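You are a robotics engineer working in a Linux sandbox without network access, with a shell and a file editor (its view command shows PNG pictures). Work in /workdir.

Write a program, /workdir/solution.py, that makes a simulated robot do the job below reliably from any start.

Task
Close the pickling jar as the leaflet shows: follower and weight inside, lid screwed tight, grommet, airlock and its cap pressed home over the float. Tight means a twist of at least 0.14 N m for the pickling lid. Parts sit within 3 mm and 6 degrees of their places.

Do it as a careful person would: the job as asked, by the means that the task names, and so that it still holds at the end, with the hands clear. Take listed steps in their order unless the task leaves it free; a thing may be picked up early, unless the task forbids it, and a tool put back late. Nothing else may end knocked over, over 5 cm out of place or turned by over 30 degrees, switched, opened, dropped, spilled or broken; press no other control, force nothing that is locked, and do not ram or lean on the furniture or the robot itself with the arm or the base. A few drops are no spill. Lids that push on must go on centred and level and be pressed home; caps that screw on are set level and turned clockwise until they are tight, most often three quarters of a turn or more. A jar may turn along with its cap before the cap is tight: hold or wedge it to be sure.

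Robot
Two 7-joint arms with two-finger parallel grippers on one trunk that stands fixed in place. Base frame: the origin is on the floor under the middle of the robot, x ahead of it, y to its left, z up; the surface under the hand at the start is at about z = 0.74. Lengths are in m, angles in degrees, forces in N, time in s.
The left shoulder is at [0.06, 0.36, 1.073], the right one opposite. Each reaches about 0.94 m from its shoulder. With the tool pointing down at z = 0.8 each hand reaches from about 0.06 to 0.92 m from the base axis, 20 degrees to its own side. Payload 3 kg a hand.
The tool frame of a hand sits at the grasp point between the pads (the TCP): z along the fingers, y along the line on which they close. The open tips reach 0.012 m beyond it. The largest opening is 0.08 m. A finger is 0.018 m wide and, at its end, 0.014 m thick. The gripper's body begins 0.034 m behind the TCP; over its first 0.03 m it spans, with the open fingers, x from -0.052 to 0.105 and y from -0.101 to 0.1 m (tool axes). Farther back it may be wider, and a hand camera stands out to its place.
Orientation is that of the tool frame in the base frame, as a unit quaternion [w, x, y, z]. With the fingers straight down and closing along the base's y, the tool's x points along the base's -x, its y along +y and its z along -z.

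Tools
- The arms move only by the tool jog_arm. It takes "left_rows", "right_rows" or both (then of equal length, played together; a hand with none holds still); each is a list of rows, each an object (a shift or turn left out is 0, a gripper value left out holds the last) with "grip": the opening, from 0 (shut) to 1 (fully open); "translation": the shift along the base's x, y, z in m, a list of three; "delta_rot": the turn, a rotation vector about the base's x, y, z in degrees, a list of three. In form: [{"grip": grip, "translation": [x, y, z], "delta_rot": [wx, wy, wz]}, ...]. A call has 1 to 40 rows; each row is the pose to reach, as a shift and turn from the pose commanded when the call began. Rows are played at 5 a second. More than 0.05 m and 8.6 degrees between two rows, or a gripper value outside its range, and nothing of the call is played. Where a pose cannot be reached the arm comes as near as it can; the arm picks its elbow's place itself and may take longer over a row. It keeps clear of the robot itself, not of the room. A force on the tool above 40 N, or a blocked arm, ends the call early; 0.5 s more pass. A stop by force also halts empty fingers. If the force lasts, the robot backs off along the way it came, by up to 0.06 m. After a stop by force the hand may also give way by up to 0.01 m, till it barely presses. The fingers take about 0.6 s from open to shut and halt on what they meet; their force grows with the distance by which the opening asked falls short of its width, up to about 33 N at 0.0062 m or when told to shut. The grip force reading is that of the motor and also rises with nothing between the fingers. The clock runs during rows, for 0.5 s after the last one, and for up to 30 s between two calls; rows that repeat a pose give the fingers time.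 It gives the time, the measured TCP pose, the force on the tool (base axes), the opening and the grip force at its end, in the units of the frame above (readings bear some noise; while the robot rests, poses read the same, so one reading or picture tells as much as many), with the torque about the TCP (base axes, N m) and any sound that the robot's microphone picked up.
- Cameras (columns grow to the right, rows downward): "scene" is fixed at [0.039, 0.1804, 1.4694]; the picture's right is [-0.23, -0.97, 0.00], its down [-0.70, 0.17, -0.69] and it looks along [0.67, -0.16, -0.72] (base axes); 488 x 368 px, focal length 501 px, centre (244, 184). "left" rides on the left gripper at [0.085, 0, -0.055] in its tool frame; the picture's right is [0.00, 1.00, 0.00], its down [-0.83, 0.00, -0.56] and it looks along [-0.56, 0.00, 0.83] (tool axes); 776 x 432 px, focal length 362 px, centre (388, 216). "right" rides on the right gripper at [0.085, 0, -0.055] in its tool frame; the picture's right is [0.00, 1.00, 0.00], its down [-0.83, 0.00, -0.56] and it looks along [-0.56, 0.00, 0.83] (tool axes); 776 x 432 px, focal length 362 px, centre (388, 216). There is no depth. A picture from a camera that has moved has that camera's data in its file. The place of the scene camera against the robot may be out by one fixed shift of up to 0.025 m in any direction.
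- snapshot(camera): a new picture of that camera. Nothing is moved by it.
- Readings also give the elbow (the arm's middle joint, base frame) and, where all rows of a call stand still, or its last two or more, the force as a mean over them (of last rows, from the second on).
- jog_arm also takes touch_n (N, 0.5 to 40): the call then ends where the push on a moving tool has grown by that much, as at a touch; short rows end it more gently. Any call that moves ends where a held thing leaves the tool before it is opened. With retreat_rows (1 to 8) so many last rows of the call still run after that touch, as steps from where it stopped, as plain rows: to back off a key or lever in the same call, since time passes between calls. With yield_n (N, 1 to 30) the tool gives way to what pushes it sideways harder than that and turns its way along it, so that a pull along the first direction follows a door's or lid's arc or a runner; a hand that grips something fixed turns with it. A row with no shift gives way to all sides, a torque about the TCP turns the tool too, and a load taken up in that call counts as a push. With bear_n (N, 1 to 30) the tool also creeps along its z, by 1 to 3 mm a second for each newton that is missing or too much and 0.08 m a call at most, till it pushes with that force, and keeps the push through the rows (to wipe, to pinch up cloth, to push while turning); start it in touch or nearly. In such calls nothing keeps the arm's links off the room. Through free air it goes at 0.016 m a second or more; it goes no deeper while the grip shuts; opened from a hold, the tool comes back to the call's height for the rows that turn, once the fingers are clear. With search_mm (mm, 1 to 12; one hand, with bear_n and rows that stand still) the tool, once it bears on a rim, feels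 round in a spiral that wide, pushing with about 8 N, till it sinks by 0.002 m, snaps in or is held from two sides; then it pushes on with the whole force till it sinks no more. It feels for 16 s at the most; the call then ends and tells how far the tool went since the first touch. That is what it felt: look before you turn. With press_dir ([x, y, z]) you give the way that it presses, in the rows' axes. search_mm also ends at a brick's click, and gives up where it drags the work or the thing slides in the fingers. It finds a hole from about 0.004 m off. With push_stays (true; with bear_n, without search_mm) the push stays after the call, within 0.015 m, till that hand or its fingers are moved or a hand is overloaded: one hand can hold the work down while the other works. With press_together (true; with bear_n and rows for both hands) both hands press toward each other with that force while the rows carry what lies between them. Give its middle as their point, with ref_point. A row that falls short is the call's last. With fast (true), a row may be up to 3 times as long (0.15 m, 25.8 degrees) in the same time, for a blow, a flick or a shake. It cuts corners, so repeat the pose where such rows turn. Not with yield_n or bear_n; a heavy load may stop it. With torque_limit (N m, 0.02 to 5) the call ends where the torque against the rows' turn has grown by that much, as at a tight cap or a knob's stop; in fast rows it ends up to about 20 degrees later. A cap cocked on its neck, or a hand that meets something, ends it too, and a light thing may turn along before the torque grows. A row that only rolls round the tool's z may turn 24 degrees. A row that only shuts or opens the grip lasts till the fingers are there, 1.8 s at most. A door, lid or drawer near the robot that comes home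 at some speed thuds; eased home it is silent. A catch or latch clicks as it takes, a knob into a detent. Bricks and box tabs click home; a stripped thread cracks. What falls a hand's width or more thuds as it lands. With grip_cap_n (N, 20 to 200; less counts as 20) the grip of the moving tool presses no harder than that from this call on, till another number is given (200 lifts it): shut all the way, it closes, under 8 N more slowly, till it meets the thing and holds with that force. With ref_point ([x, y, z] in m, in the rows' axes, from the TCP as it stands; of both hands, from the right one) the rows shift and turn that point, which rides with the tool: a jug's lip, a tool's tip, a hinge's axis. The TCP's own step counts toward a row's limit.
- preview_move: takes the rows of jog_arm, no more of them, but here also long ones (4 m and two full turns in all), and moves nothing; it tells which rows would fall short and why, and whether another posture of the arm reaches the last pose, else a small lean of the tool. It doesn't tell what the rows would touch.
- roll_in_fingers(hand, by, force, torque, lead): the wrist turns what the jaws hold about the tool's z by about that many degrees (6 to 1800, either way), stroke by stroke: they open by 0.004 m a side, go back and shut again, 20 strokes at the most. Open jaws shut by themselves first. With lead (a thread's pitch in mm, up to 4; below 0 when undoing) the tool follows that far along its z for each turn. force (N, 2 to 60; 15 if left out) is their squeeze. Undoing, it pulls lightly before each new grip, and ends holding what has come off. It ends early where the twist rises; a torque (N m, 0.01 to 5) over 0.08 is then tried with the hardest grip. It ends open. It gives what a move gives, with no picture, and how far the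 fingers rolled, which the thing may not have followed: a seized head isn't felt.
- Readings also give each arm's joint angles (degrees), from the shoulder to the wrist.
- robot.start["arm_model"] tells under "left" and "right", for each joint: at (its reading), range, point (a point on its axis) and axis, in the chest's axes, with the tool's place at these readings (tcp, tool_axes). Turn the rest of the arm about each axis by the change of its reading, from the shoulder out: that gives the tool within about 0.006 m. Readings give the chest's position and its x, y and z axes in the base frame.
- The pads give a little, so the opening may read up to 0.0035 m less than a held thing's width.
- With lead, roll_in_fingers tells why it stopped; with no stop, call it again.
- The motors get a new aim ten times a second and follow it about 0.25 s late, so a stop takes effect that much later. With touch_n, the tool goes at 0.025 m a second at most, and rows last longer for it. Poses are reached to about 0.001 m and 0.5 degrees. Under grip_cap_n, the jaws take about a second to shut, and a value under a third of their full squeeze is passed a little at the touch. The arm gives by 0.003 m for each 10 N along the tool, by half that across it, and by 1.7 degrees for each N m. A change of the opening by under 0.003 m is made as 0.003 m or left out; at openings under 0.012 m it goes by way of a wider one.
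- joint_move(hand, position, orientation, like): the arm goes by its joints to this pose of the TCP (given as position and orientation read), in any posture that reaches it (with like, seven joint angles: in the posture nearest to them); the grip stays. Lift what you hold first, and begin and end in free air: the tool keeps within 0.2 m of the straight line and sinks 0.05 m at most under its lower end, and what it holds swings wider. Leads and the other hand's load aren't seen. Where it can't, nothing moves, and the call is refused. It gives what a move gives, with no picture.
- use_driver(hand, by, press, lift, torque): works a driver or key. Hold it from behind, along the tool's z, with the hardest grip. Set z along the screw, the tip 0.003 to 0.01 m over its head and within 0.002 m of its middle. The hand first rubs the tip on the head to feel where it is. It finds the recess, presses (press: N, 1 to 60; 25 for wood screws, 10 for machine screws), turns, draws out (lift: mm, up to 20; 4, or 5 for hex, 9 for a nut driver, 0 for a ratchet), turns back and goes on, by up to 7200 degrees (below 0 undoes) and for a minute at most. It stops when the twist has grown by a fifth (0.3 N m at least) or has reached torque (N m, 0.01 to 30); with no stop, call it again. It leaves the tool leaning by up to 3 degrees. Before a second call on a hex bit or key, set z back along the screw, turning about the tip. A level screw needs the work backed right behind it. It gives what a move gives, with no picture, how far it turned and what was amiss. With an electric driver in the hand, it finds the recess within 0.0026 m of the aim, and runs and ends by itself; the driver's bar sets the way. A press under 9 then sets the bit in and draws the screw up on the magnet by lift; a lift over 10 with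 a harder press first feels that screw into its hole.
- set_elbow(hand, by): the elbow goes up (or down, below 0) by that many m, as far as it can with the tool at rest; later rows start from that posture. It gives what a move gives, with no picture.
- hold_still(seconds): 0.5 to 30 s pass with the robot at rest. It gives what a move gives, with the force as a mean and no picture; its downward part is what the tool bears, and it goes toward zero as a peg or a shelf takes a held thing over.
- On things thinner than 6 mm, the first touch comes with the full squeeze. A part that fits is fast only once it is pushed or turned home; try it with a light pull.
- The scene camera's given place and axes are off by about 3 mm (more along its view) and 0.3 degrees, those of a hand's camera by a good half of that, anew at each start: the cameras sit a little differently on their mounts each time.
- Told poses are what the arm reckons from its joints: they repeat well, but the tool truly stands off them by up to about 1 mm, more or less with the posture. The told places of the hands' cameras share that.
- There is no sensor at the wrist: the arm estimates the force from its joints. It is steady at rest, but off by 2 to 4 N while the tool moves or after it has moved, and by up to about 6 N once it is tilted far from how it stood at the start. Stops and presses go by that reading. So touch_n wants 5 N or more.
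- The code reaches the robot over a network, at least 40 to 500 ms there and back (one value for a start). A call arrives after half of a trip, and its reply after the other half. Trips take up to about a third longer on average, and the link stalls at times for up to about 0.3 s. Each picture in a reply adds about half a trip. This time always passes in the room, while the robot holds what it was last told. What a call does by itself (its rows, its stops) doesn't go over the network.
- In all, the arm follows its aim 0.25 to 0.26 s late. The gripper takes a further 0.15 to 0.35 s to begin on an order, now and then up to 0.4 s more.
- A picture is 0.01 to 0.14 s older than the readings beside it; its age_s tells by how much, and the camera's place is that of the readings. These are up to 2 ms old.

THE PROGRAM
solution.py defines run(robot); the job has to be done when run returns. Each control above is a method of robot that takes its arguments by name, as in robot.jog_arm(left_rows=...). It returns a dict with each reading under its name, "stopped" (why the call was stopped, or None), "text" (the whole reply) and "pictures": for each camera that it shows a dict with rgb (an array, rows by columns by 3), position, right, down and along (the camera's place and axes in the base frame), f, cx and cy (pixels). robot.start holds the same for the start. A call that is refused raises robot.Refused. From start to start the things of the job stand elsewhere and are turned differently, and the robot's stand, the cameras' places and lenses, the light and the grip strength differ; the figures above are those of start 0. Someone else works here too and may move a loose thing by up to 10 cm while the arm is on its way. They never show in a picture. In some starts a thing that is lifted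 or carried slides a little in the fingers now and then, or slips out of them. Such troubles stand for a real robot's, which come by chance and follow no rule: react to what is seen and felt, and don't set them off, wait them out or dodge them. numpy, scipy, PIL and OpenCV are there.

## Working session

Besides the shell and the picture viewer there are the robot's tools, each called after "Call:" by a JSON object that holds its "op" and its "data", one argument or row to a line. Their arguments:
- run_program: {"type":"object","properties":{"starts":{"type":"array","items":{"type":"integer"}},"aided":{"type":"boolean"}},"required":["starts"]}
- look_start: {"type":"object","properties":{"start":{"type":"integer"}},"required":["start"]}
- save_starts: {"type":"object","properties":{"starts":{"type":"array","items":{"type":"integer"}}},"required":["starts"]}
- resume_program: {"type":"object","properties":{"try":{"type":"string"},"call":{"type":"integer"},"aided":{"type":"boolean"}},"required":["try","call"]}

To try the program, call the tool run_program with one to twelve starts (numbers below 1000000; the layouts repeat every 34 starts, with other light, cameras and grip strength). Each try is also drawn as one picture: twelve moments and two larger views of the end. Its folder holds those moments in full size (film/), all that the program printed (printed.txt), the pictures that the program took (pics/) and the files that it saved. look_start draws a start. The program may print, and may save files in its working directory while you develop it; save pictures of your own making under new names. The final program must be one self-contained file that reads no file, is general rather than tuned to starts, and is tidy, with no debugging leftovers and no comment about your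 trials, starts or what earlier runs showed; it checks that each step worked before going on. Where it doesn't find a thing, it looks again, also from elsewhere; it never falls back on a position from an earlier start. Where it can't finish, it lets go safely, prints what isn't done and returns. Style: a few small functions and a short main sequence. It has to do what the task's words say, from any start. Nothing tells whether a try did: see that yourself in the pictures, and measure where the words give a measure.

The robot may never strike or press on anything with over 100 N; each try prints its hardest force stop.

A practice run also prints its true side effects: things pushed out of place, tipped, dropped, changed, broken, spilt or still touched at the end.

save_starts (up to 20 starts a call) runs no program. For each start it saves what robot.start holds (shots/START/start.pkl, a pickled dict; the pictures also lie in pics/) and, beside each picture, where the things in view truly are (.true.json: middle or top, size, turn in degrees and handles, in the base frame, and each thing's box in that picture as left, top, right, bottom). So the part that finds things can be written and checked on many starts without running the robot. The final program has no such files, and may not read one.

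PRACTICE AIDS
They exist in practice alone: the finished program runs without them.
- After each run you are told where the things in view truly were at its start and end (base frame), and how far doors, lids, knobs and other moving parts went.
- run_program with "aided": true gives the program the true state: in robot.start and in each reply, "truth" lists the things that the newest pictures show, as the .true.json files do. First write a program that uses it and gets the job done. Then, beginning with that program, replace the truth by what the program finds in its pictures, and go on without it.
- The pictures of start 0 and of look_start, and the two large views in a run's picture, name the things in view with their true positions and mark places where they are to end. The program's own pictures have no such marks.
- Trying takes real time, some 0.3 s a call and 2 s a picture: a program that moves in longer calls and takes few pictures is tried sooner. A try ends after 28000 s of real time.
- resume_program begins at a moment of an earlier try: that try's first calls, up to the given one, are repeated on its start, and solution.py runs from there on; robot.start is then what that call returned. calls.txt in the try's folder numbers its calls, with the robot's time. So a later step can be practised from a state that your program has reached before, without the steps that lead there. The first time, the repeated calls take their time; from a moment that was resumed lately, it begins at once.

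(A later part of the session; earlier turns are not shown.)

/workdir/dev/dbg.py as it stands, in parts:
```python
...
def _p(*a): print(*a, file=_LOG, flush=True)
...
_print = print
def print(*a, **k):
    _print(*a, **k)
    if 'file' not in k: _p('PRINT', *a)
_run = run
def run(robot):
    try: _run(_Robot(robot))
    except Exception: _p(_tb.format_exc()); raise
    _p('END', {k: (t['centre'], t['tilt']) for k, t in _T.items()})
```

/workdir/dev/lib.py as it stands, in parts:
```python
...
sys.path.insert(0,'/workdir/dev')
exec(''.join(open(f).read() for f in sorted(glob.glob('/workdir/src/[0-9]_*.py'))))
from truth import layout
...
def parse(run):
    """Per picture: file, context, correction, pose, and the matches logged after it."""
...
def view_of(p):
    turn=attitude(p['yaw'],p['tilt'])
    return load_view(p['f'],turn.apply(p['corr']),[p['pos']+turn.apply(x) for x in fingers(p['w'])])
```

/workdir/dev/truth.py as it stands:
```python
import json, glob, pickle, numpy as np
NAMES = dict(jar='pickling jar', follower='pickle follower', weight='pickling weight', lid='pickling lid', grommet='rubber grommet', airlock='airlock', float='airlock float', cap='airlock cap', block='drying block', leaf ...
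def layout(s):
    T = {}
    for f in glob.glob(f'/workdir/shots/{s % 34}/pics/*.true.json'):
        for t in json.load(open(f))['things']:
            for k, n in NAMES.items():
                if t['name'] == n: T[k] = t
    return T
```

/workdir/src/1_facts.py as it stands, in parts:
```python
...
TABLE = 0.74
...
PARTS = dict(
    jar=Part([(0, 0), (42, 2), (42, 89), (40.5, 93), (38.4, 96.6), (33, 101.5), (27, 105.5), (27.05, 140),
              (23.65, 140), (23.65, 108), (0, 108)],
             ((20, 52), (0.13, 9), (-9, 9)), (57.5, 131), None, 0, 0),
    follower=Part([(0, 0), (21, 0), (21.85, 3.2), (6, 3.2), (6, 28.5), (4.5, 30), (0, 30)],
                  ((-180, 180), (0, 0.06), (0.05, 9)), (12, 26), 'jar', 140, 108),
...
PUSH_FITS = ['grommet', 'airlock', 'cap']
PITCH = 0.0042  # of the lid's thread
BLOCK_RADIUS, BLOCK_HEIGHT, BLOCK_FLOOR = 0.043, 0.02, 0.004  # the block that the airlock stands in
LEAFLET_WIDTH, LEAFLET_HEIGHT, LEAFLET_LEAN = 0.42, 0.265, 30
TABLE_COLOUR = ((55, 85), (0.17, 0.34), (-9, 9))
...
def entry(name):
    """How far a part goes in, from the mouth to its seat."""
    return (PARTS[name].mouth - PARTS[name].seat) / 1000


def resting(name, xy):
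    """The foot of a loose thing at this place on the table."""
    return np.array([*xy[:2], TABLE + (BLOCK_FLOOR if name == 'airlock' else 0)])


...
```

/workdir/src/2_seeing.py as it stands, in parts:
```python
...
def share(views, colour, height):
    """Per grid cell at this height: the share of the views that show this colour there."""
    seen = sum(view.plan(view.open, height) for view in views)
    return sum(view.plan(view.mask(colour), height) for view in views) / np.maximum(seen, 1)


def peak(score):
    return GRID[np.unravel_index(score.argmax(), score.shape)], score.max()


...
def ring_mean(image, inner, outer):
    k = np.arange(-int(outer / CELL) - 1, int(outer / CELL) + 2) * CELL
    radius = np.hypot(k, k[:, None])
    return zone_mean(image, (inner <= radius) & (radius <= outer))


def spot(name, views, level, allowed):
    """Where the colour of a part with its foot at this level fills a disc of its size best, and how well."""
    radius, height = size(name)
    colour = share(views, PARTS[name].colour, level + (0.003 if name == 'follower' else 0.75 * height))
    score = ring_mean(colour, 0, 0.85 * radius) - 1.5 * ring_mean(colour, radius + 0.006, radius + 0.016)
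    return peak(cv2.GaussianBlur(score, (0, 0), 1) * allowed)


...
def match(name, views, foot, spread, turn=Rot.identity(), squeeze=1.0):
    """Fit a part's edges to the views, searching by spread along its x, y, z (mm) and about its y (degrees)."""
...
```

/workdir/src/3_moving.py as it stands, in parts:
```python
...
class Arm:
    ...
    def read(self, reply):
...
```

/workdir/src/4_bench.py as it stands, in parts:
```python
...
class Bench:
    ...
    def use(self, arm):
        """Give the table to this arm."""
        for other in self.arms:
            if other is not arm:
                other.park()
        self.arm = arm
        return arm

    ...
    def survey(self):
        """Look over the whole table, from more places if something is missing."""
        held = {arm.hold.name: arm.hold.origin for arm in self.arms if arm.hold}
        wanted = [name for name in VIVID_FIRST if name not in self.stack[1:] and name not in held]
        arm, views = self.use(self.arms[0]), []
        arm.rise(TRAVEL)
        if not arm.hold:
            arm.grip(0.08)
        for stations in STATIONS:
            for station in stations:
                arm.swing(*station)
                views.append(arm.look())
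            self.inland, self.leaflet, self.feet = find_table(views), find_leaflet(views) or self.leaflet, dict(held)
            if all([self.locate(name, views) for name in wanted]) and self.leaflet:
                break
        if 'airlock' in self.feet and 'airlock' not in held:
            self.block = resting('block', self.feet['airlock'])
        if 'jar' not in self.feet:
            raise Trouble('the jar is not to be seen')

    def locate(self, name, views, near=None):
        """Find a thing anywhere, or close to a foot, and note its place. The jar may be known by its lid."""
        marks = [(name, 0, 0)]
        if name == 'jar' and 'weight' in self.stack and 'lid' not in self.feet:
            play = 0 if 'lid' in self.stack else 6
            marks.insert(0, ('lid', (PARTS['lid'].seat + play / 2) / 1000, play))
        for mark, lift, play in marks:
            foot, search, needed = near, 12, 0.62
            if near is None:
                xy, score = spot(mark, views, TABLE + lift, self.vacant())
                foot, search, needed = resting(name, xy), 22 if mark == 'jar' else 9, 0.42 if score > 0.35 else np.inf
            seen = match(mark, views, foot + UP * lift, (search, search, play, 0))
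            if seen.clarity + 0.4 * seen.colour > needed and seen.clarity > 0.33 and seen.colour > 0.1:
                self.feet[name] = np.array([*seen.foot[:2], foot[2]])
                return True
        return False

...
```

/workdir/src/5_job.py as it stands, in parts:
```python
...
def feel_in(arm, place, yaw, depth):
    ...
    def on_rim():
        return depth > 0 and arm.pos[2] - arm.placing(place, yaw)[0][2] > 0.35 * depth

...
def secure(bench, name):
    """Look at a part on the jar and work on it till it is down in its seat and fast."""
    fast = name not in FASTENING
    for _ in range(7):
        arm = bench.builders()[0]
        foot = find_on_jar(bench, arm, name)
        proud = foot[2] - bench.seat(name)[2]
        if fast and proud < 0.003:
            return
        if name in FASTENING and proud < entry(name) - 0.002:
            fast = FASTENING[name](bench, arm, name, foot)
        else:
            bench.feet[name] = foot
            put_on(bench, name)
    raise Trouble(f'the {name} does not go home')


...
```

```bash
cd /workdir; ls -ld --time-style=full-iso runs/037_start{0,25,29}/ runs/037_start{0,25,29}/log.txt | cut -c30-; nproc; awk '/>> install grommet/{f=1} /install airlock/{g=1} /TROUBLE/{if(f){print; exit}} f' runs/034_start0/log.txt | sed -E 's/ E \[.*J \[[^]]*\]//; s/stopped in row ([0-9]+).*changed.*/TOUCH/; s/tilt \S+ F/F/; s/ Tz \S+//' | cut -c1-170 | awk '/line_up/{f=1} /put_on/{f=0} f' | grep -v "snap $" | head -n 75
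```

```text
6 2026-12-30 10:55:29.771736176 +0000 runs/037_start0/
3 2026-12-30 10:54:41.115734123 +0000 runs/037_start0/log.txt
6 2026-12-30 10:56:50.239739570 +0000 runs/037_start25/
6 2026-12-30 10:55:57.595737349 +0000 runs/037_start25/log.txt
6 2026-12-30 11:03:40.327756867 +0000 runs/037_start29/
9 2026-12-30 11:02:39.839754315 +0000 runs/037_start29/log.txt
2
>> line_up grommet
#270 519.8 r [0.7133, -0.0299, 1.0303] yaw 26.9 F [0.6, -1.1, -2.9] w 0.0224 g 3.4 
#271 523.6 r [0.3817, 0.0627, 1.0296] yaw 140.4 F [1.7, -0.8, -1.4] w 0.0224 g 2.9 
#272 527.7 r [0.3816, 0.0637, 0.9421] yaw 139.9 F [0.9, -2.4, -0.5] w 0.0224 g 2.8 {'touch_n': 15}
     match lid x1 s9 [0.4008 0.0473 0.8671] d [ 0.3  0.  -2.9] lean 0.0 clar 0.93 col 0.90 | truth err [0.8 0.3 0.2] tilt 0
     match grommet x1 s0 [0.382  0.0637 0.9229] d [-0.1 -0.8  0.1] lean 0.3 clar 1.07 col 0.90 | truth err [-0.1  0.8 -0.1] tilt 0
     match grommet x1 s6 [0.3801 0.0653 0.9212] d [ 2.4 -0.8 -1.5] lean -0.4 clar 1.18 col 0.92 | truth err [-1.9  2.3 -1.8] tilt 0
     match lid x1 s4 [0.4007 0.0473 0.867 ] d [-0.  0.  0.] lean 0.0 clar 0.93 col 0.90 | truth err [0.7 0.3 0.1] tilt 0
>> feel_in
#275 532.6 r [0.4005, 0.0469, 0.923] yaw 139.9 F [-0.2, -0.8, -1.0] w 0.0238 g 8.1 {'touch_n': 7}
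#276 533.6 r [0.4003, 0.0468, 0.9175] yaw 139.9 F [0.7, -0.5, 0.4] w 0.0254 g 13.1 {'touch_n': 7}
#277 534.4 r [0.4002, 0.0471, 0.9142] yaw 139.9 F [1.1, -1.5, 0.6] w 0.0254 g 12.9 {'touch_n': 7}
#278 535.2 r [0.4004, 0.047, 0.9113] yaw 139.9 F [0.5, -0.8, 0.4] w 0.0254 g 12.6 {'touch_n': 7}
#279 537.3 r [0.4005, 0.0472, 0.9018] yaw 139.5 F [0.0, -1.0, 0.8] w 0.0254 g 13.4 {'touch_n': 6} TOUCH
#280 538.7 r [0.4005, 0.0472, 0.9018] yaw 139.5 F [0.4, -1.1, 0.1] w 0.0395 g 0.0 {'grip_cap_n': 200}
#281 540.3 r [0.4003, 0.0473, 0.9362] yaw 139.5 F [1.2, -0.9, -2.5] w 0.0395 g 0.1 
>> find_on_jar grommet
#282 541.1 r [0.4006, 0.0473, 0.9425] yaw 139.5 F [1.8, 0.0, -2.3] w 0.0395 g 0.2 
#283 544.1 r [0.4171, 0.0667, 0.9416] yaw 50.1 F [0.6, -1.4, -0.7] w 0.0795 g 0.0 
     match lid x1 s9 [0.4006 0.0475 0.8665] d [-0.2  0.3 -3.5] lean 0.0 clar 0.72 col 0.70 | truth err [ 0.6  0.5 -0.4] tilt 0
#286 548.9 r [0.3812, 0.0632, 0.9423] yaw 140.0 F [1.9, -0.9, -0.6] w 0.0795 g 0.1 
     match lid x1 s9 [0.4006 0.0471 0.867 ] d [ 0.  -0.4 -3. ] lean 0.0 clar 0.71 col 0.70 | truth err [0.6 0.1 0. ] tilt 0
     match grommet x2 s3 [0.401  0.0474 0.8829] d [ 0.4  0.3 -0.1] lean 0.0 clar 1.57 col 0.91 | truth err [0.  0.4 0.9] tilt 0
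     match grommet x2 s7 [0.401  0.0474 0.8829] d [ 0.4  0.2 -2.1] lean 0.0 clar 1.57 col 0.91 | truth err [0.  0.4 0.9] tilt 0
>> press grommet
#289 552.9 r [0.4008, 0.0476, 0.9425] yaw 140.0 F [0.7, -1.1, -1.6] w 0.0 g 23.2 
#290 553.7 r [0.4009, 0.0477, 0.9384] yaw 140.0 F [0.8, -1.7, -0.3] w 0.0 g 23.0 {'touch_n': 15}
#291 554.7 r [0.4012, 0.0471, 0.9288] yaw 140.0 F [0.9, -1.6, -0.2] w 0.0 g 22.6 {'touch_n': 7}
#292 555.7 r [0.4013, 0.0469, 0.9238] yaw 140.0 F [1.9, -1.5, 0.1] w 0.0 g 22.7 {'touch_n': 7}
#293 556.5 r [0.4006, 0.048, 0.9198] yaw 140.0 F [1.7, -1.4, -0.3] w 0.0 g 23.0 {'touch_n': 7}
#294 557.3 r [0.4012, 0.0468, 0.9172] yaw 140.0 F [1.6, -0.6, -0.8] w 0.0 g 22.7 {'touch_n': 7}
#295 558.8 r [0.4012, 0.047, 0.9123] yaw 140.0 F [0.2, -0.8, -0.3] w 0.0 g 23.4 {'touch_n': 6} TOUCH
#296 560.4 r [0.4012, 0.0472, 0.9123] yaw 140.0 F [0.3, -0.5, -0.1] w 0.0 g 22.7 
#297 562.0 r [0.401, 0.0474, 0.9123] yaw 140.0 F [0.3, -0.4, -0.5] w 0.0 g 22.2 
#298 563.6 r [0.4007, 0.047, 0.912] yaw 140.0 F [0.5, -1.7, -1.2] w 0.0 g 22.9  heard: snap
#299 565.1 r [0.4016, 0.0469, 0.9476] yaw 140.0 F [1.2, -1.8, -2.6] w 0.0 g 22.9 
>> find_on_jar grommet
#300 568.2 r [0.4163, 0.0671, 0.9476] yaw 50.1 F [1.0, -1.6, -0.9] w 0.0797 g 0.0 
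#301 569.1 r [0.4167, 0.0661, 0.9415] yaw 50.0 F [2.2, -0.9, -0.2] w 0.0797 g 0.0 {'touch_n': 15}
     match lid x1 s9 [0.4008 0.0471 0.8663] d [ 0.2 -0.  -3.7] lean 0.0 clar 0.71 col 0.70 | truth err [ 0.8  0.1 -0.7] tilt 0
#304 574.0 r [0.3817, 0.0628, 0.9413] yaw 140.1 F [2.3, -0.5, -1.2] w 0.0797 g 0.1 
     match lid x1 s9 [0.401  0.0471 0.8672] d [ 0.1  0.  -2.8] lean 0.0 clar 0.69 col 0.70 | truth err [1.  0.1 0.2] tilt 0
     match grommet x2 s3 [0.4008 0.0472 0.8814] d [-0.1  0.2 -1.6] lean 0.0 clar 1.54 col 0.92 | truth err [0.8 0.2 0.4] tilt 0
     match grommet x2 s7 [0.4009 0.0473 0.8814] d [-0.1  0.2 -3.6] lean 0.0 clar 1.54 col 0.92 | truth err [0.9 0.3 0.4] tilt 0
>> install airlock
>> line_up airlock
#318 599.7 r [0.4563, -0.1073, 1.0306] yaw 50.6 F [1.1, -0.5, -3.3] w 0.0338 g 19.6 
#319 602.7 r [0.3815, 0.0631, 1.0297] yaw 140.1 F [1.2, -1.7, -2.0] w 0.0338 g 20.2 
#320 604.5 r [0.382, 0.0632, 1.0] yaw 140.0 F [1.5, -0.7, 0.7] w 0.0338 g 19.9 {'touch_n': 15}
     match lid x1 s9 [0.4011 0.047  0.8696] d [ 0.1 -0.1 -0.4] lean 0.0 clar 0.74 col 0.69 | truth err [1.1 0.  2.6] tilt 0
     match airlock x1 s0 [0.3818 0.0637 0.942 ] d [ 0.4 -0.1 -0.7] lean -0.4 clar 0.82 col 0.99 | truth err [-1.   0.4 -1. ] tilt 0
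     match airlock x1 s6 [0.3824 0.0633 0.9425] d [-0.3 -0.2 -0.2] lean -0.4 clar 0.86 col 0.98 | truth err [-0.4  0.1 -0.5] tilt 0
     match lid x1 s4 [0.4013 0.047  0.8701] d [ 0.2 -0.   3.1] lean 0.0 clar 0.75 col 0.68 | truth err [ 1.3 -0.   3.2] tilt 0
>> feel_in
#323 609.4 r [0.4013, 0.0467, 0.975] yaw 140.1 F [-0.2, -0.3, -0.5] w 0.0338 g 19.9 {'touch_n': 7}
#324 610.4 r [0.4011, 0.0468, 0.9694] yaw 140.1 F [1.6, -0.5, -0.4] w 0.0338 g 19.6 {'touch_n': 7}
#325 611.2 r [0.4012, 0.0469, 0.9662] yaw 140.1 F [1.8, -1.3, 0.1] w 0.0338 g 20.1 {'touch_n': 7}
#326 611.9 r [0.4014, 0.0468, 0.963] yaw 140.0 F [1.2, -0.9, 0.1] w 0.0338 g 19.6 {'touch_n': 7}
#327 613.6 r [0.4015, 0.0471, 0.9567] yaw 140.1 F [2.0, -1.3, 0.9] w 0.0338 g 19.4 {'touch_n': 6} TOUCH
#328 615.0 r [0.4015, 0.0471, 0.9567] yaw 140.1 F [2.1, -1.4, 0.8] w 0.0477 g 0.0 {'grip_cap_n': 200} heard: thud
#329 616.6 r [0.401, 0.0469, 0.9916] yaw 140.1 F [1.8, -0.5, -2.7] w 0.0477 g 0.1  heard: thud, thud
>> find_on_jar airlock
#330 617.4 r [0.401, 0.047, 0.9998] yaw 140.1 F [0.9, -1.5, -2.7] w 0.0477 g 0.1 
#331 620.6 r [0.4175, 0.0664, 1.0004] yaw 49.7 F [0.4, -1.7, -1.9] w 0.0797 g 0.0 
     match lid x1 s9 [0.4005 0.0473 0.866 ] d [-0.6  0.3 -4. ] lean 0.0 clar 0.80 col 0.71 | truth err [ 0.5  0.3 -0.9] tilt 0
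#334 625.2 r [0.3811, 0.0627, 0.9999] yaw 140.1 F [2.9, -0.5, -1.0] w 0.0797 g 0.0 
     match lid x1 s9 [0.4011 0.0471 0.8707] d [ 0.5 -0.1  0.7] lean 0.0 clar 0.76 col 0.69 | truth err [1.1 0.1 3.7] tilt 0
     match airlock x2 s3 [0.4007 0.0474 0.8765] d [-0.3  0.2 -8.5] lean 0.0 clar 0.23 col 0.00 | truth err [ 316.7 -432.6  892.5] tilt 90
     match airlock x2 s7 [0.4015 0.0409 0.8855] d [ 0.4 -6.3 -5.5] lean 0.0 clar 0.20 col 0.00 | truth err [ 317.5 -439.1  901.5] tilt 90
!! TROUBLE find_on_jar the airlock is not to be seen
```

```bash
cd /workdir; cat > dev/ctx.sh <<'P'
#!/bin/bash
# ctx.sh run pattern before after [nth]
n=$(grep -n -E "$2" $1/log.txt | sed -n "${5:-1}p" | cut -d: -f1); a=$((n-${3:-10})); [ $a -lt 1 ] && a=1
sed -n "$a,$((n+${4:-0}))p" $1/log.txt | grep -v "snap $" | sed -E "s/ E \[.*J \[[^]]*\]//; s/stopped in row ([0-9]+).*changed.*/TOUCH/; s/ Tz \S+//; s/\{'touch_n': ([0-9]+)\}/t\1/; s/\{'grip_cap_n': ([0-9]+)\}/cap\1/; s/ +/ /g; s/truth err/err/; s/lean 0.0 //" | cut -c1-${W:-210}
P
chmod +x dev/ctx.sh; echo "== 0"; dev/ctx.sh runs/037_start0 TROUBLE 12; echo "== 8"; dev/ctx.sh runs/037_start8 TROUBLE 12 3;  dev/ctx.sh runs/037_start8 TROUBLE 9 0 2; for s in 20 22 5; do echo "== $s"; dev/ctx.sh runs/037_start$s TROUBLE 3; done
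```

```text
== 0
#44 95.1 r [0.5794, 0.0701, 1.03] yaw 39.8 tilt -0.1,0.3 F [0.1, -0.9, -0.3] w 0.0571 g 0.0 
#45 104.7 r [0.579, 0.0709, 0.8046] yaw 39.8 tilt 0.1,0.0 F [1.2, -0.8, 0.3] w 0.0571 g 0.0 t15
 match cap x1 s12 [0.5811 0.0691 0.74 ] d [ 1.8 -1.4 0. ] clar 1.51 col 0.84 | err [-1.9 0.1 0.2] tilt 0
#48 108.2 r [0.5811, 0.0692, 0.7661] yaw 39.4 tilt -0.0,-0.3 F [1.7, -0.9, 0.3] w 0.0571 g 0.0 t7
#49 109.2 r [0.5805, 0.0691, 0.7602] yaw 39.4 tilt -0.4,-0.0 F [1.6, -0.9, 0.8] w 0.0571 g 0.1 t7
#50 110.0 r [0.5818, 0.0689, 0.7573] yaw 39.9 tilt 0.3,0.1 F [0.7, -0.3, 0.0] w 0.0571 g 0.1 t7
#51 110.8 r [0.5805, 0.0692, 0.7548] yaw 39.9 tilt 0.0,-0.4 F [1.9, 0.1, 0.8] w 0.0571 g 0.0 t7
#52 112.6 r [0.581, 0.0688, 0.7542] yaw 39.9 tilt -0.1,-0.3 F [1.6, -0.9, -0.4] w 0.0398 g 18.1 cap20
#53 113.6 r [0.5816, 0.0694, 0.7691] yaw 39.9 tilt -0.2,0.4 F [0.7, -0.6, -0.6] w 0.0398 g 18.3 
>> set_down
#54 115.6 r [0.5806, 0.0686, 0.8951] yaw 39.8 tilt -0.2,-0.1 F [0.7, -1.2, -0.2] w 0.0224 g 0.1 stopped in row 5 (right hand): the held thing left the tool; the commanded pose is now the measured one
!! TROUBLE set_down the cap slipped out of the fingers
== 8
#20 33.4 r [0.8261, -0.1021, 1.03] yaw 18.5 tilt -11.9,0.0 F [0.3, -1.1, 0.1] w 0.0741 g 0.0 
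#21 38.1 r [0.8261, -0.1023, 0.9265] yaw 18.6 tilt -12.4,-0.1 F [0.2, -1.0, 1.7] w 0.0741 g 0.1 t15
 match jar x1 s12 [ 0.8266 -0.1026 0.74 ] d [-0.8 -0.6 0. ] clar 0.74 col 0.41 | err [0.6 1.4 0. ] tilt 0
#24 41.6 r [0.8261, -0.103, 0.8877] yaw 18.5 tilt -11.9,0.2 F [-0.4, -2.2, 0.1] w 0.0741 g 0.1 t7
#25 42.6 r [0.8264, -0.1028, 0.8816] yaw 18.5 tilt -11.9,0.2 F [0.1, -0.9, 0.9] w 0.0741 g 0.1 t7
#26 43.4 r [0.8257, -0.1023, 0.8789] yaw 18.5 tilt -11.9,-0.3 F [0.6, 1.4, 0.5] w 0.0741 g 0.1 t7
#27 44.1 r [0.8262, -0.1028, 0.8768] yaw 18.5 tilt -12.3,-0.0 F [1.4, -2.0, -0.3] w 0.0741 g 0.1 t7
#28 46.0 r [0.8262, -0.1037, 0.8759] yaw 18.4 tilt -12.2,0.2 F [1.0, -0.7, 1.5] w 0.0534 g 36.9 cap200
#29 47.0 r [0.8265, -0.1019, 0.8945] yaw 18.5 tilt -12.4,-0.2 F [0.0, 1.2, 2.6] w 0.046 g 0.1 
>> set_down
#30 47.4 r [0.826, -0.1024, 0.8939] yaw 18.5 tilt -12.5,0.1 F [0.4, -1.1, 2.5] w 0.0402 g 0.1 t15 stopped in row 1 (right hand): the held thing left the tool; the commanded pose is now the measured one
!! TROUBLE set_down the jar slipped out of the fingers
PRINT Trouble with the follower: the jar slipped out of the fingers
>> recover
#31 49.5 r [0.8261, -0.1019, 0.8941] yaw 18.6 tilt -12.6,0.0 F [0.5, -1.4, 0.8] w 0.0538 g 0.1 cap200
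#144 279.2 r [0.5052, 0.0952, 0.7709] yaw 45.4 tilt 0.0,-0.1 F [0.4, -1.3, 1.0] w 0.0581 g 0.1 t7
#145 280.2 r [0.5041, 0.0965, 0.7661] yaw 45.5 tilt 0.0,-0.1 F [0.3, -2.1, -0.7] w 0.0581 g 0.1 t7
#146 280.9 r [0.5041, 0.0958, 0.7618] yaw 45.5 tilt 0.0,-0.1 F [-1.0, -1.1, -0.8] w 0.0581 g 0.0 t7
#147 281.7 r [0.5049, 0.0953, 0.7596] yaw 45.9 tilt -0.3,0.2 F [0.4, 0.3, 0.9] w 0.0581 g 0.0 t7
#148 283.7 r [0.5049, 0.0953, 0.7595] yaw 45.9 tilt -0.3,0.2 F [0.5, 0.1, 0.8] w 0.0398 g 18.5 cap20
#149 284.6 r [0.505, 0.0954, 0.7745] yaw 45.9 tilt -0.3,0.2 F [0.2, -2.5, 1.3] w 0.0398 g 18.9 
>> line_up weight
#150 287.0 r [0.5047, 0.0953, 1.0297] yaw 45.9 tilt -0.2,-0.5 F [0.2, -0.3, -1.3] w 0.0394 g 17.8 
#151 290.2 r [0.772, -0.0889, 1.0294] yaw 109.0 tilt -0.1,0.2 F [0.1, -0.6, -1.0] w 0.016 g 0.1 heard: thud stopped in row 11 (right hand): the held thing left the tool; the commanded pose is now the measured o
!! TROUBLE line_up the weight slipped out of the fingers
== 20
#19 45.5 l [0.6272, 0.053, 0.9242] yaw -28.1 tilt -0.1,0.3 F [0.2, 0.0, 0.5] w 0.074 g 0.0 t15
 match jar x1 s12 [0.6375 0.0574 0.74 ] d [10.4 4.6 0. ] clar 0.27 col 0.09 | err [13.5 70.4 0. ] tilt 0
!! TROUBLE take the jar is not where it was
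== 22
#74 161.3 l [0.8288, 0.2392, 0.8213] yaw -8.9 tilt 0.1,0.4 F [-1.3, -0.1, 1.6] w 0.0284 g 0.1 t15
 match follower x1 s12 [0.8282 0.2374 0.74 ] d [-0.5 -1.9 0. ] clar 0.03 col 0.00 | err [ 93.2 -21.6 0. ] tilt 0
!! TROUBLE take the follower is not where it was
== 5
#50 97.0 l [0.4812, -0.0658, 0.8191] yaw -54.3 tilt 0.1,0.2 F [0.2, -1.2, 1.3] w 0.0282 g 0.0 t15
 match follower x1 s12 [ 0.4898 -0.0688 0.74 ] d [ 9. -3.4 0. ] clar 0.16 col 0.00 | err [-76.2 31.2 0. ] tilt 0
!! TROUBLE take the follower is not where it was
```

```bash
cd /workdir; dev/ctx.sh runs/037_start29 TROUBLE 52 0 | grep -v " t7$" | cut -c1-190; dev/ctx.sh runs/037_start8 TROUBLE 0 40 2 | grep -E "match|spot" | cut -c1-150
```

```text
#148 338.9 r [0.7385, 0.0107, 0.7557] yaw 28.7 tilt -0.2,-0.1 F [-1.6, -0.6, 2.9] w 0.0607 g 40.4 cap200
#149 340.0 r [0.7389, 0.0109, 0.7709] yaw 28.7 tilt 0.1,0.4 F [-1.9, 1.1, 0.6] w 0.0607 g 39.7 
>> line_up lid
#150 342.5 r [0.7383, 0.0103, 1.0288] yaw 29.2 tilt 0.4,-0.0 F [-3.1, -1.3, 1.9] w 0.0607 g 40.8 
#151 345.4 r [0.6889, -0.0921, 1.0308] yaw 110.4 tilt -0.3,-0.1 F [-1.2, 1.7, 1.7] w 0.0607 g 40.2 
#152 349.9 r [0.6886, -0.0928, 0.9372] yaw 111.2 tilt 0.0,0.0 F [-2.1, -0.3, 2.2] w 0.0607 g 39.8 t15
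 match jar x1 s12 [ 0.6976 -0.116 0.74 ] d [ 0. -0.2 0. ] clar 1.06 col 0.19 | err [ 0.6 -0. 0. ] tilt 0
 match lid x1 s6 [ 0.6896 -0.0947 0.9225] d [-1.3 -0.2 0.9] lean 0.2 clar 1.05 col 0.62 | err [ 0.6 -0.7 0.6] tilt 0
 match jar x1 s4 [ 0.6976 -0.116 0.74 ] d [-0. 0. 0.] clar 1.06 col 0.19 | err [ 0.6 -0. 0. ] tilt 0
>> feel_in
#159 359.3 r [0.6965, -0.1134, 0.8958] yaw 111.2 tilt -0.5,0.1 F [-2.4, -0.5, 4.3] w 0.0607 g 40.4 t6 TOUCH
#160 368.6 r [0.6915, -0.1127, 0.8876] yaw 110.6 tilt 1.8,-1.5 F [-1.4, -0.6, 2.8] w 0.0607 g 40.1 {'bear_n': 8, 'search_mm': 3} the right tool went since the first touch: [-0.0049, 0.0006, 
#161 370.1 r [0.6921, -0.1126, 0.9175] yaw 110.6 tilt 2.1,-0.0 F [-2.2, 0.0, 2.0] w 0.0607 g 39.8 
>> line_up lid
#162 371.2 r [0.6918, -0.1124, 0.9373] yaw 110.6 tilt 2.1,-0.0 F [-1.9, -0.5, 1.5] w 0.0607 g 40.0 
#163 372.1 r [0.6897, -0.0934, 0.9373] yaw 111.1 tilt -0.3,0.0 F [-2.4, -0.2, 0.5] w 0.0607 g 39.8 
 match jar x1 s12 [ 0.6872 -0.1176 0.74 ] d [-10.5 -1.6 0. ] clar 1.00 col 0.19 | err [0.2 0.4 0. ] tilt 0
 match lid x1 s6 [ 0.69 -0.0944 0.923 ] d [ 0.1 -0. 0.4] lean -1.7 clar 0.92 col 0.57 | err [ 0.1 -0.8 1. ] tilt 3
 match jar x1 s4 [ 0.6872 -0.1176 0.74 ] d [ 0. -0. 0.] clar 1.00 col 0.19 | err [0.2 0.4 0. ] tilt 0
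>> feel_in
#170 382.6 r [0.6857, -0.1154, 0.8884] yaw 111.2 tilt 1.3,-0.2 F [-3.9, -0.7, 3.4] w 0.0607 g 39.6 t6 TOUCH
#171 399.9 r [0.6844, -0.1151, 0.8888] yaw 113.0 tilt 1.9,-0.9 F [2.6, -4.4, 10.4] w 0.0607 g 40.0 {'bear_n': 8, 'search_mm': 3} the right tool went since the first touch: [-0.0017, 0.0, 0.0
#172 401.4 r [0.6816, -0.1131, 0.9133] yaw 112.4 tilt 1.6,0.7 F [-1.5, -0.6, 1.3] w 0.0607 g 40.2 
>> line_up lid
#173 402.4 r [0.6814, -0.1136, 0.9359] yaw 112.4 tilt 1.6,0.5 F [-1.2, 0.0, 1.1] w 0.0607 g 40.4 
#174 403.2 r [0.6787, -0.094, 0.9377] yaw 111.0 tilt 0.4,-0.2 F [-2.1, -1.6, 1.5] w 0.0607 g 39.9 
 match jar x1 s12 [ 0.6786 -0.1201 0.74 ] d [-8.6 -2.5 0. ] clar 1.03 col 0.20 | err [ 0.6 -0.1 0. ] tilt 0
 match lid x1 s6 [ 0.6798 -0.0963 0.9234] d [-0.1 0.1 -0. ] lean 0.5 clar 0.97 col 0.59 | err [-0.2 -0.5 0.4] tilt 1
 match jar x1 s4 [ 0.6786 -0.1201 0.74 ] d [0. 0. 0.] clar 1.03 col 0.20 | err [ 0.6 -0.1 0. ] tilt 0
>> feel_in
#181 413.7 r [0.6778, -0.1182, 0.8885] yaw 111.1 tilt 1.2,-0.1 F [-3.4, -1.5, 1.7] w 0.0607 g 39.7 t6 TOUCH
#182 431.0 r [0.6771, -0.1196, 0.8882] yaw 112.5 tilt 0.8,-0.9 F [0.8, -1.1, 9.1] w 0.0607 g 40.3 {'bear_n': 8, 'search_mm': 3} the right tool went since the first touch: [-0.0009, -0.0014, 
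#183 432.5 r [0.6754, -0.1193, 0.9139] yaw 113.5 tilt 1.2,1.0 F [-2.8, -1.0, 0.8] w 0.0607 g 40.2 
!! TROUBLE put_on the lid does not go in
 spot float x4 [0.621 0.076] 0.87
 match float x4 s9 [0.6215 0.0755 0.74 ] d [ 0.5 -0.5 0. ] clar 1.34 col 0.79 | err [-16.5 9.5 0. ] tilt 0
 spot cap x4 [ 0.45 -0.053] 0.97
 match cap x4 s9 [ 0.4503 -0.0535 0.74 ] d [ 0.3 -0.5 0. ] clar 1.67 col 0.87 | err [3.3 0.5 0.2] tilt 0
 spot grommet x4 [ 0.498 -0.146] 0.86
 match grommet x4 s9 [ 0.4994 -0.1455 0.74 ] d [1.4 0.5 0. ] clar 1.23 col 0.70 | err [3.4 1.5 0. ] tilt 0
 spot lid x4 [0.663 0.109] 0.93
 match lid x4 s9 [0.6634 0.1075 0.74 ] d [ 0.4 -1.5 0. ] clar 1.08 col 0.84 | err [-44.6 90.5 0. ] tilt 0
 spot weight x4 [ 0.744 -0.005] 0.87
 match weight x4 s9 [ 0.7441 -0.0037 0.74 ] d [0.1 1.3 0. ] clar 1.20 col 0.68 | err [ 240.1 -98.7 -262. ] tilt 1
 spot jar x4 [ 0.753 -0.086] 0.45
 match jar x4 s22 [ 0.782 -0.1106 0.74 ] d [ 29. -24.6 0. ] clar 0.56 col 0.41 | err [2. 1.4 0. ] tilt 0
 spot airlock x4 [ 0.585 -0.137] 0.73
 match airlock x4 s9 [ 0.5836 -0.1355 0.744 ] d [-1.4 1.5 0. ] clar 1.00 col 0.74 | err [2.6 0.5 0. ] tilt 0
 match weight x1 s12 [ 0.7427 -0.0056 0.74 ] d [-1.4 -1.9 0. ] clar 1.31 col 0.71 | err [ 238.7 -100.6 -262. ] tilt 1
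```

```bash
cd /workdir; cat > dev/mstat.py <<'P'
"""Match statistics by context, up to a run's first lid trouble."""
import sys, re, glob, numpy as np, collections
nums=lambda s: np.array(re.findall(r'-?\d+\.?\d*(?:e-?\d+)?',s),float)
D=collections.defaultdict(list)
for r in sys.argv[1:]:
    ctx=''; spot=None
    for l in open(r+'/log.txt'):
        if l.startswith('>>'): ctx=' '.join(l.split()[1:3]) if l.split()[1] in('line_up','find_on_jar') else l.split()[1]
        if 'is not to be seen' in l and '037' in r: break
        m=re.match(r'\s+match (\w+) x(\d) s(\d+) \[(.*?)\] d \[(.*?)\] lean (\S+) clar (\S+) col (\S+) \| truth err \[(.*?)\] tilt (\d+)',l)
        if m:
            e=nums(m[9]); D[(ctx,m[1],'s'+m[3])].append((*e,float(m[7]),float(m[8]),np.hypot(*nums(m[5])[:2])))
for k in sorted(D):
    a=np.array(D[k]); ok=np.hypot(a[:,0],a[:,1])<8; b=a[ok]
    if len(b): print(f"{' '.join(k):34s} n {len(b):3d}/{len(a):3d} xy rms {np.sqrt((b[:,:2]**2).sum(1).mean()):.1f} max {np.hypot(b[:,0],b[:,1]).max():.1f} z {b[:,2].min():.1f}..{b[:,2].max():.1f} clar {b[:,3].min():.2f}..{np.median(b[:,3]):.2f} col {b[:,4].min():.2f} dmax {b[:,5].max():.0f}")
P
python3 dev/mstat.py runs/037_*
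```

```text
calibrate jar s12                  n  88/ 88 xy rms 2.0 max 4.3 z 0.0..0.0 clar 0.37..0.70 col 0.22 dmax 6
calibrate jar s4                   n  88/ 88 xy rms 2.2 max 4.6 z -5.5..3.3 clar 0.59..0.85 col 0.22 dmax 3
find_on_jar follower follower s3   n  12/ 12 xy rms 0.6 max 1.1 z -0.5..0.8 clar 1.02..1.15 col 0.65 dmax 2
find_on_jar follower follower s7   n  12/ 12 xy rms 0.6 max 1.0 z -0.5..0.9 clar 1.02..1.15 col 0.65 dmax 2
find_on_jar follower jar s12       n  24/ 24 xy rms 0.8 max 1.6 z 0.0..0.0 clar 0.74..0.88 col 0.22 dmax 1
find_on_jar weight jar s12         n  24/ 24 xy rms 0.6 max 1.3 z 0.0..0.0 clar 0.59..0.83 col 0.17 dmax 1
find_on_jar weight weight s3       n  12/ 12 xy rms 0.8 max 1.7 z -0.3..0.7 clar 0.77..0.90 col 0.70 dmax 2
find_on_jar weight weight s7       n  12/ 12 xy rms 0.8 max 1.7 z -0.3..0.7 clar 0.77..0.90 col 0.70 dmax 2
line_up follower follower s6       n  12/ 12 xy rms 1.3 max 3.1 z 0.3..2.1 clar 0.59..0.77 col 0.28 dmax 3
line_up follower jar s12           n  12/ 12 xy rms 0.7 max 1.4 z 0.0..0.0 clar 0.66..0.83 col 0.49 dmax 1
line_up follower jar s4            n  12/ 12 xy rms 0.7 max 1.4 z 0.0..0.0 clar 0.66..0.83 col 0.49 dmax 0
line_up lid jar s12                n  16/ 28 xy rms 0.7 max 1.1 z 0.0..0.0 clar 0.56..0.97 col 0.17 dmax 11
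line_up lid jar s4                 n  16/ 16 xy rms 0.7 max 1.1 z 0.0..0.0 clar 0.56..0.97 col 0.17 dmax 0
line_up lid lid s6                 n  16/ 16 xy rms 0.9 max 1.8 z 0.3..1.8 clar 0.64..0.97 col 0.57 dmax 2
line_up weight follower s4         n  12/ 12 xy rms 0.7 max 1.8 z 0.0..0.0 clar 0.97..1.10 col 0.66 dmax 2
line_up weight jar s12             n  12/ 12 xy rms 0.7 max 1.2 z 0.0..0.0 clar 0.69..0.96 col 0.20 dmax 3
line_up weight weight s6           n  12/ 12 xy rms 0.8 max 2.0 z -0.2..0.8 clar 0.94..1.15 col 0.24 dmax 1
recover airlock s9                 n  32/ 43 xy rms 2.1 max 3.5 z 0.0..0.0 clar 0.65..0.92 col 0.31 dmax 4Traceback (most recent call last):
  File "/workdir/dev/mstat.py", line 14, in <module>
    a=np.array(D[k]); ok=np.hypot(a[:,0],a[:,1])<8; b=a[ok]
ValueError: setting an array element with a sequence. The requested array has an inhomogeneous shape after 1 dimensions. The detected shape was (43,) + inhomogeneous part.
```

```bash
cd /workdir; python3 - <<'P'
def sub(f, a, b):
    s = open(f).read()
    assert s.count(a) == 1, (f, a, s.count(a))
    open(f, 'w').write(s.replace(a, b))
sub('dev/mstat.py', r"r'-?\d+\.?\d*(?:e-?\d+)?'", r"r'-?\d+\.?\d*(?:e[-+]?\d+)?'")
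P
python3 dev/mstat.py runs/037_* | grep -E "^(recover|take|set_down)"; for r in runs/037_*; do grep -m1 -A1 "spot jar" $r/log.txt | tr -s ' \n' ' ' | cut -c1-130; echo; done
```

```text
recover airlock s9                 n  32/ 43 xy rms 2.1 max 3.5 z 0.0..0.0 clar 0.65..0.92 col 0.31 dmax 4
recover cap s9                     n  40/ 43 xy rms 2.3 max 4.0 z 0.2..0.2 clar 0.42..1.52 col 0.19 dmax 4
recover float s9                   n  40/ 43 xy rms 1.9 max 4.2 z 0.0..0.0 clar 0.52..1.19 col 0.21 dmax 2
recover follower s9                n  17/ 17 xy rms 2.4 max 4.5 z 0.0..0.0 clar 0.58..1.04 col 0.40 dmax 2
recover grommet s9                 n  41/ 43 xy rms 2.2 max 4.2 z 0.0..0.0 clar 0.57..1.23 col 0.29 dmax 2
recover jar s22                    n  19/ 43 xy rms 2.3 max 4.2 z 0.0..0.0 clar 0.41..0.49 col 0.41 dmax 46
recover lid s9                     n  17/ 18 xy rms 2.7 max 4.9 z 0.0..0.0 clar 0.67..0.91 col 0.75 dmax 6
recover weight s9                  n  17/ 18 xy rms 2.5 max 4.9 z 0.0..0.0 clar 0.90..1.13 col 0.54 dmax 2
set_down cap s6                    n   1/  1 xy rms 2.2 max 2.2 z 0.1..0.1 clar 1.17..1.17 col 0.97 dmax 3
set_down float s6                  n   5/  5 xy rms 1.9 max 2.9 z -1.4..3.0 clar 1.04..1.20 col 0.90 dmax 3
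set_down follower s6               n   5/  5 xy rms 2.9 max 4.3 z -0.8..3.4 clar 0.74..0.93 col 0.52 dmax 4
set_down grommet s0                n   1/  1 xy rms 2.4 max 2.4 z 1.5..1.5 clar 1.11..1.11 col 0.83 dmax 1
set_down grommet s6                n   1/  1 xy rms 2.6 max 2.6 z 0.8..0.8 clar 1.11..1.11 col 0.83 dmax 1
set_down lid s6                    n   5/  5 xy rms 1.6 max 1.9 z -3.7..2.4 clar 0.70..1.00 col 0.68 dmax 5
set_down weight s6                 n   2/  2 xy rms 2.1 max 2.2 z 1.7..2.1 clar 1.08..1.18 col 0.36 dmax 2
take cap s12                       n   2/  2 xy rms 2.0 max 2.1 z 0.2..0.2 clar 1.51..1.60 col 0.84 dmax 2
take float s12                     n   5/  5 xy rms 2.0 max 3.3 z 0.0..0.0 clar 1.38..1.49 col 0.64 dmax 4
take follower s12                  n  17/ 19 xy rms 1.3 max 3.3 z 0.0..0.0 clar 1.09..1.27 col 0.75 dmax 6
take grommet s12                   n   1/  1 xy rms 1.4 max 1.4 z 0.0..0.0 clar 1.58..1.58 col 0.85 dmax 1
take jar s12                       n   5/  6 xy rms 1.3 max 1.5 z 0.0..0.0 clar 0.43..0.74 col 0.22 dmax 2
take lid s12                       n  17/ 17 xy rms 1.5 max 4.5 z 0.0..0.0 clar 0.56..0.97 col 0.79 dmax 3
take weight s12                    n  14/ 15 xy rms 1.1 max 2.4 z 0.0..0.0 clar 1.10..1.29 col 0.32 dmax 9
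 spot jar x4 [0.411 0.058] 0.67 match jar x4 s22 [0.4029 0.0526 0.74 ] d [-8.1 -5.4 0. ] lean 0.0 clar 0.65 col 0.69 | truth err [

 spot jar x4 [ 0.621 -0.089] 0.75 match jar x4 s22 [ 0.6264 -0.1047 0.74 ] d [ 5.4 -15.7 0. ] lean 0.0 clar 0.45 col 0.63 | truth 

 spot jar x4 [0.573 0.046] 0.73 match jar x4 s22 [0.5763 0.039 0.74 ] d [ 3.3 -7. 0. ] lean 0.0 clar 0.49 col 0.71 | truth err [0.

 spot jar x4 [ 0.684 -0.128] 0.62 match jar x4 s22 [ 0.6918 -0.1461 0.74 ] d [ 7.8 -18.1 0. ] lean 0.0 clar 0.48 col 0.60 | truth 

 spot jar x4 [0.621 0.058] 0.74 match jar x4 s22 [0.6271 0.0528 0.74 ] d [ 6.1 -5.2 0. ] lean 0.0 clar 0.51 col 0.74 | truth err [

 spot jar x4 [0.714 0.031] 0.66 match jar x4 s22 [0.72 0.022 0.74 ] d [ 6. -9. 0.] lean 0.0 clar 0.51 col 0.65 | truth err [-3. 3.

 spot jar x4 [0.498 0.16 ] 0.71 match jar x4 s22 [0.4934 0.1635 0.74 ] d [-4.6 3.5 0. ] lean 0.0 clar 0.67 col 0.63 | truth err [-

 spot jar x4 [ 0.69 -0.104] 0.62 match jar x4 s22 [ 0.6981 -0.1174 0.74 ] d [ 8.1 -13.4 0. ] lean 0.0 clar 0.46 col 0.65 | truth e

 spot jar x4 [0.636 0.037] 0.78 match jar x4 s22 [0.6421 0.0301 0.74 ] d [ 6.1 -6.9 0. ] lean 0.0 clar 0.47 col 0.70 | truth err [

 spot jar x4 [0.666 0.001] 0.69 match jar x4 s22 [ 0.6741 -0.0085 0.74 ] d [ 8.1 -9.5 0. ] lean 0.0 clar 0.44 col 0.66 | truth err

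 spot jar x4 [ 0.549 -0.188] 0.71 match jar x4 s22 [ 0.5538 -0.2042 0.74 ] d [ 4.8 -16.2 0. ] lean 0.0 clar 0.44 col 0.61 | truth 

 spot jar x4 [ 0.813 -0.089] 0.66 match jar x4 s22 [ 0.8274 -0.102 0.74 ] d [ 14.4 -13. 0. ] lean 0.0 clar 0.56 col 0.56 | truth e
```

```bash
cd /workdir; cat > dev/t_jar.py <<'P'
from lib import *
for r in sorted(glob.glob('/workdir/runs/037_*')):
    P = parse(r); groups = [P[i-3:i+1] for i, p in enumerate(P) if p['ctx'] == 'recover' and any(m[0] == 'jar' for m in p['matches']) and P[i-3]['ctx'] == 'recover']
    for g in groups:
        truth = [m for m in g[-1]['matches'] if m[0] == 'jar'][0]
        if abs(truth[2][2] - 0.74) > 0.01: continue
        views = [view_of(p) for p in g]; out = []
        for z in (0.105, 0.085, 0.07, 0.055, 0.04):
            colour = share(views, PARTS['jar'].colour, TABLE + z); radius = 0.042
            score = ring_mean(colour, 0, 0.85 * radius) - 1.5 * ring_mean(colour, radius + 0.006, radius + 0.016)
            xy, s = peak(cv2.GaussianBlur(score, (0, 0), 1)); out.append(f'{np.linalg.norm(xy - truth[2][:2]) * 1000:4.0f} {s:.2f}')
        print(r[-8:], *out, sep=' | ')
P
cd dev; python3 t_jar.py
```

```text
7_start0 |    9 0.67 |    4 0.79 |    6 0.78 |    4 0.73 |    4 0.72
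7_start0 |    9 0.67 |    4 0.79 |    6 0.78 |    4 0.73 |    4 0.72
7_start1 |   15 0.75 |    5 0.83 |    6 0.78 |    8 0.66 |   13 0.55
_start12 |    9 0.73 |    5 0.86 |    2 0.89 |    4 0.82 |    3 0.72
_start13 |   18 0.62 |    5 0.68 |    6 0.64 |   13 0.52 |   12 0.42Traceback (most recent call last):
  File "/workdir/dev/t_jar.py", line 3, in <module>
    P = parse(r); groups = [P[i-3:i+1] for i, p in enumerate(P) if p['ctx'] == 'recover' and any(m[0] == 'jar' for m in p['matches']) and P[i-3]['ctx'] == 'recover']
  File "/workdir/dev/lib.py", line 29, in parse
    br=re.findall(r'\[([^\]]*)\]',l); out[-1]['matches'].append((l.split()[1],nums(br[0]),nums(br[0])-nums(br[2])/1000))
                                                                                          ~~~~~~~~~~~^~~~~~~~~~~~~~~~~
ValueError: operands could not be broadcast together with shapes (3,) (5,) 
```

```bash
cd /workdir/dev; sed -i 's/(?:e-?\\d+)?/(?:e[-+]?\\d+)?/' lib.py; python3 t_jar.py | tail -n 15
```

```text
_start13 |   18 0.62 |    5 0.68 |    6 0.64 |   13 0.52 |   12 0.42
_start20 |    8 0.74 |    5 0.83 |    1 0.81 |    3 0.73 |    5 0.68
_start20 |   10 0.70 |    4 0.76 |    1 0.72 |    3 0.63 |    3 0.60
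_start22 |   15 0.66 |    7 0.74 |    4 0.73 |    7 0.65 |    3 0.57
_start22 |   13 0.70 |    6 0.76 |    7 0.71 |    6 0.62 |    3 0.56
_start25 |    6 0.71 |    2 0.85 |    1 0.85 |    3 0.74 |    4 0.61
_start29 |   14 0.62 |    4 0.66 |   10 0.58 |   18 0.43 |   10 0.48
_start29 |   44 0.38 |   33 0.49 |   23 0.58 |   18 0.65 |   10 0.69
7_start3 |    9 0.78 |    4 0.87 |    4 0.85 |    4 0.72 |    2 0.64
_start33 |   12 0.69 |    6 0.77 |    4 0.73 |    1 0.63 |    2 0.58
7_start5 |   15 0.71 |    4 0.77 |    7 0.73 |   16 0.57 |   11 0.41
7_start5 |   18 0.70 |    6 0.77 |    7 0.73 |   16 0.57 |   11 0.42
7_start8 |   20 0.66 |    6 0.67 |    6 0.59 |   11 0.52 |   18 0.43
7_start8 |   21 0.65 |    4 0.65 |    5 0.59 |   11 0.50 |   18 0.42
7_start8 |   37 0.45 |   21 0.57 |   11 0.61 |    9 0.59 |   12 0.53
```

```bash
cd /workdir; cat > dev/ed.py <<'P'
def sub(f, a, b):
    s = open(f).read()
    assert s.count(a) == 1, (f, a, s.count(a))
    open(f, 'w').write(s.replace(a, b))
F, S, M, B, J = ['/workdir/src/' + n for n in ('1_facts.py', '2_seeing.py', '3_moving.py', '4_bench.py', '5_job.py')]
P
PYTHONPATH=dev python3 - <<'P'
from ed import *
sub(S, "level + (0.003 if name == 'follower' else 0.75 * height))", "level + height * dict(follower=0.1, jar=0.5).get(name, 0.75))")
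sub(B, "22 if mark == 'jar' else 9", "25 if mark == 'jar' else 9")
sub(J, "> 0.35 * depth", "> RIM * depth")
sub(J, "proud < entry(name) - 0.002", "proud < RIM * entry(name)")
sub(F, "PITCH = 0.0042  # of the lid's thread\n", "PITCH = 0.0042  # of the lid's thread\nRIM = 2 / 3  # a part with more than this share of its way still to go stands on the rim\n")
sub(B, '''        arm, views = self.use(self.arms[0]), []
''', '''        arm, views, before = self.use(self.arms[0]), [], self.feet
''')
sub(B, '''        if 'airlock' in self.feet and 'airlock' not in held:
            self.block = resting('block', self.feet['airlock'])
        if 'jar' not in self.feet:
            raise''', '''        if 'airlock' in self.feet and 'airlock' not in held:
            self.block = resting('block', self.feet['airlock'])
        if 'jar' not in self.feet:
            self.feet = before
            raise''')
sub('/workdir/dev/dbg.py', "    _print(*a, **k)\n    if 'file' not in k: _p('PRINT', *a)", "    if 'file' in k or not str(a[0]).startswith('Trouble'): _print(*a, **k)\n    if 'file' not in k: _p('PRINT', *a)")
sub('/workdir/dev/dbg.py', "except Exception: _p(_tb.format_exc()); raise", "except Exception as e: _p(_tb.format_exc()); _print('CRASH', repr(e)); raise SystemExit(1) from None")
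P
./mk.sh
```

```text
(no output)
```

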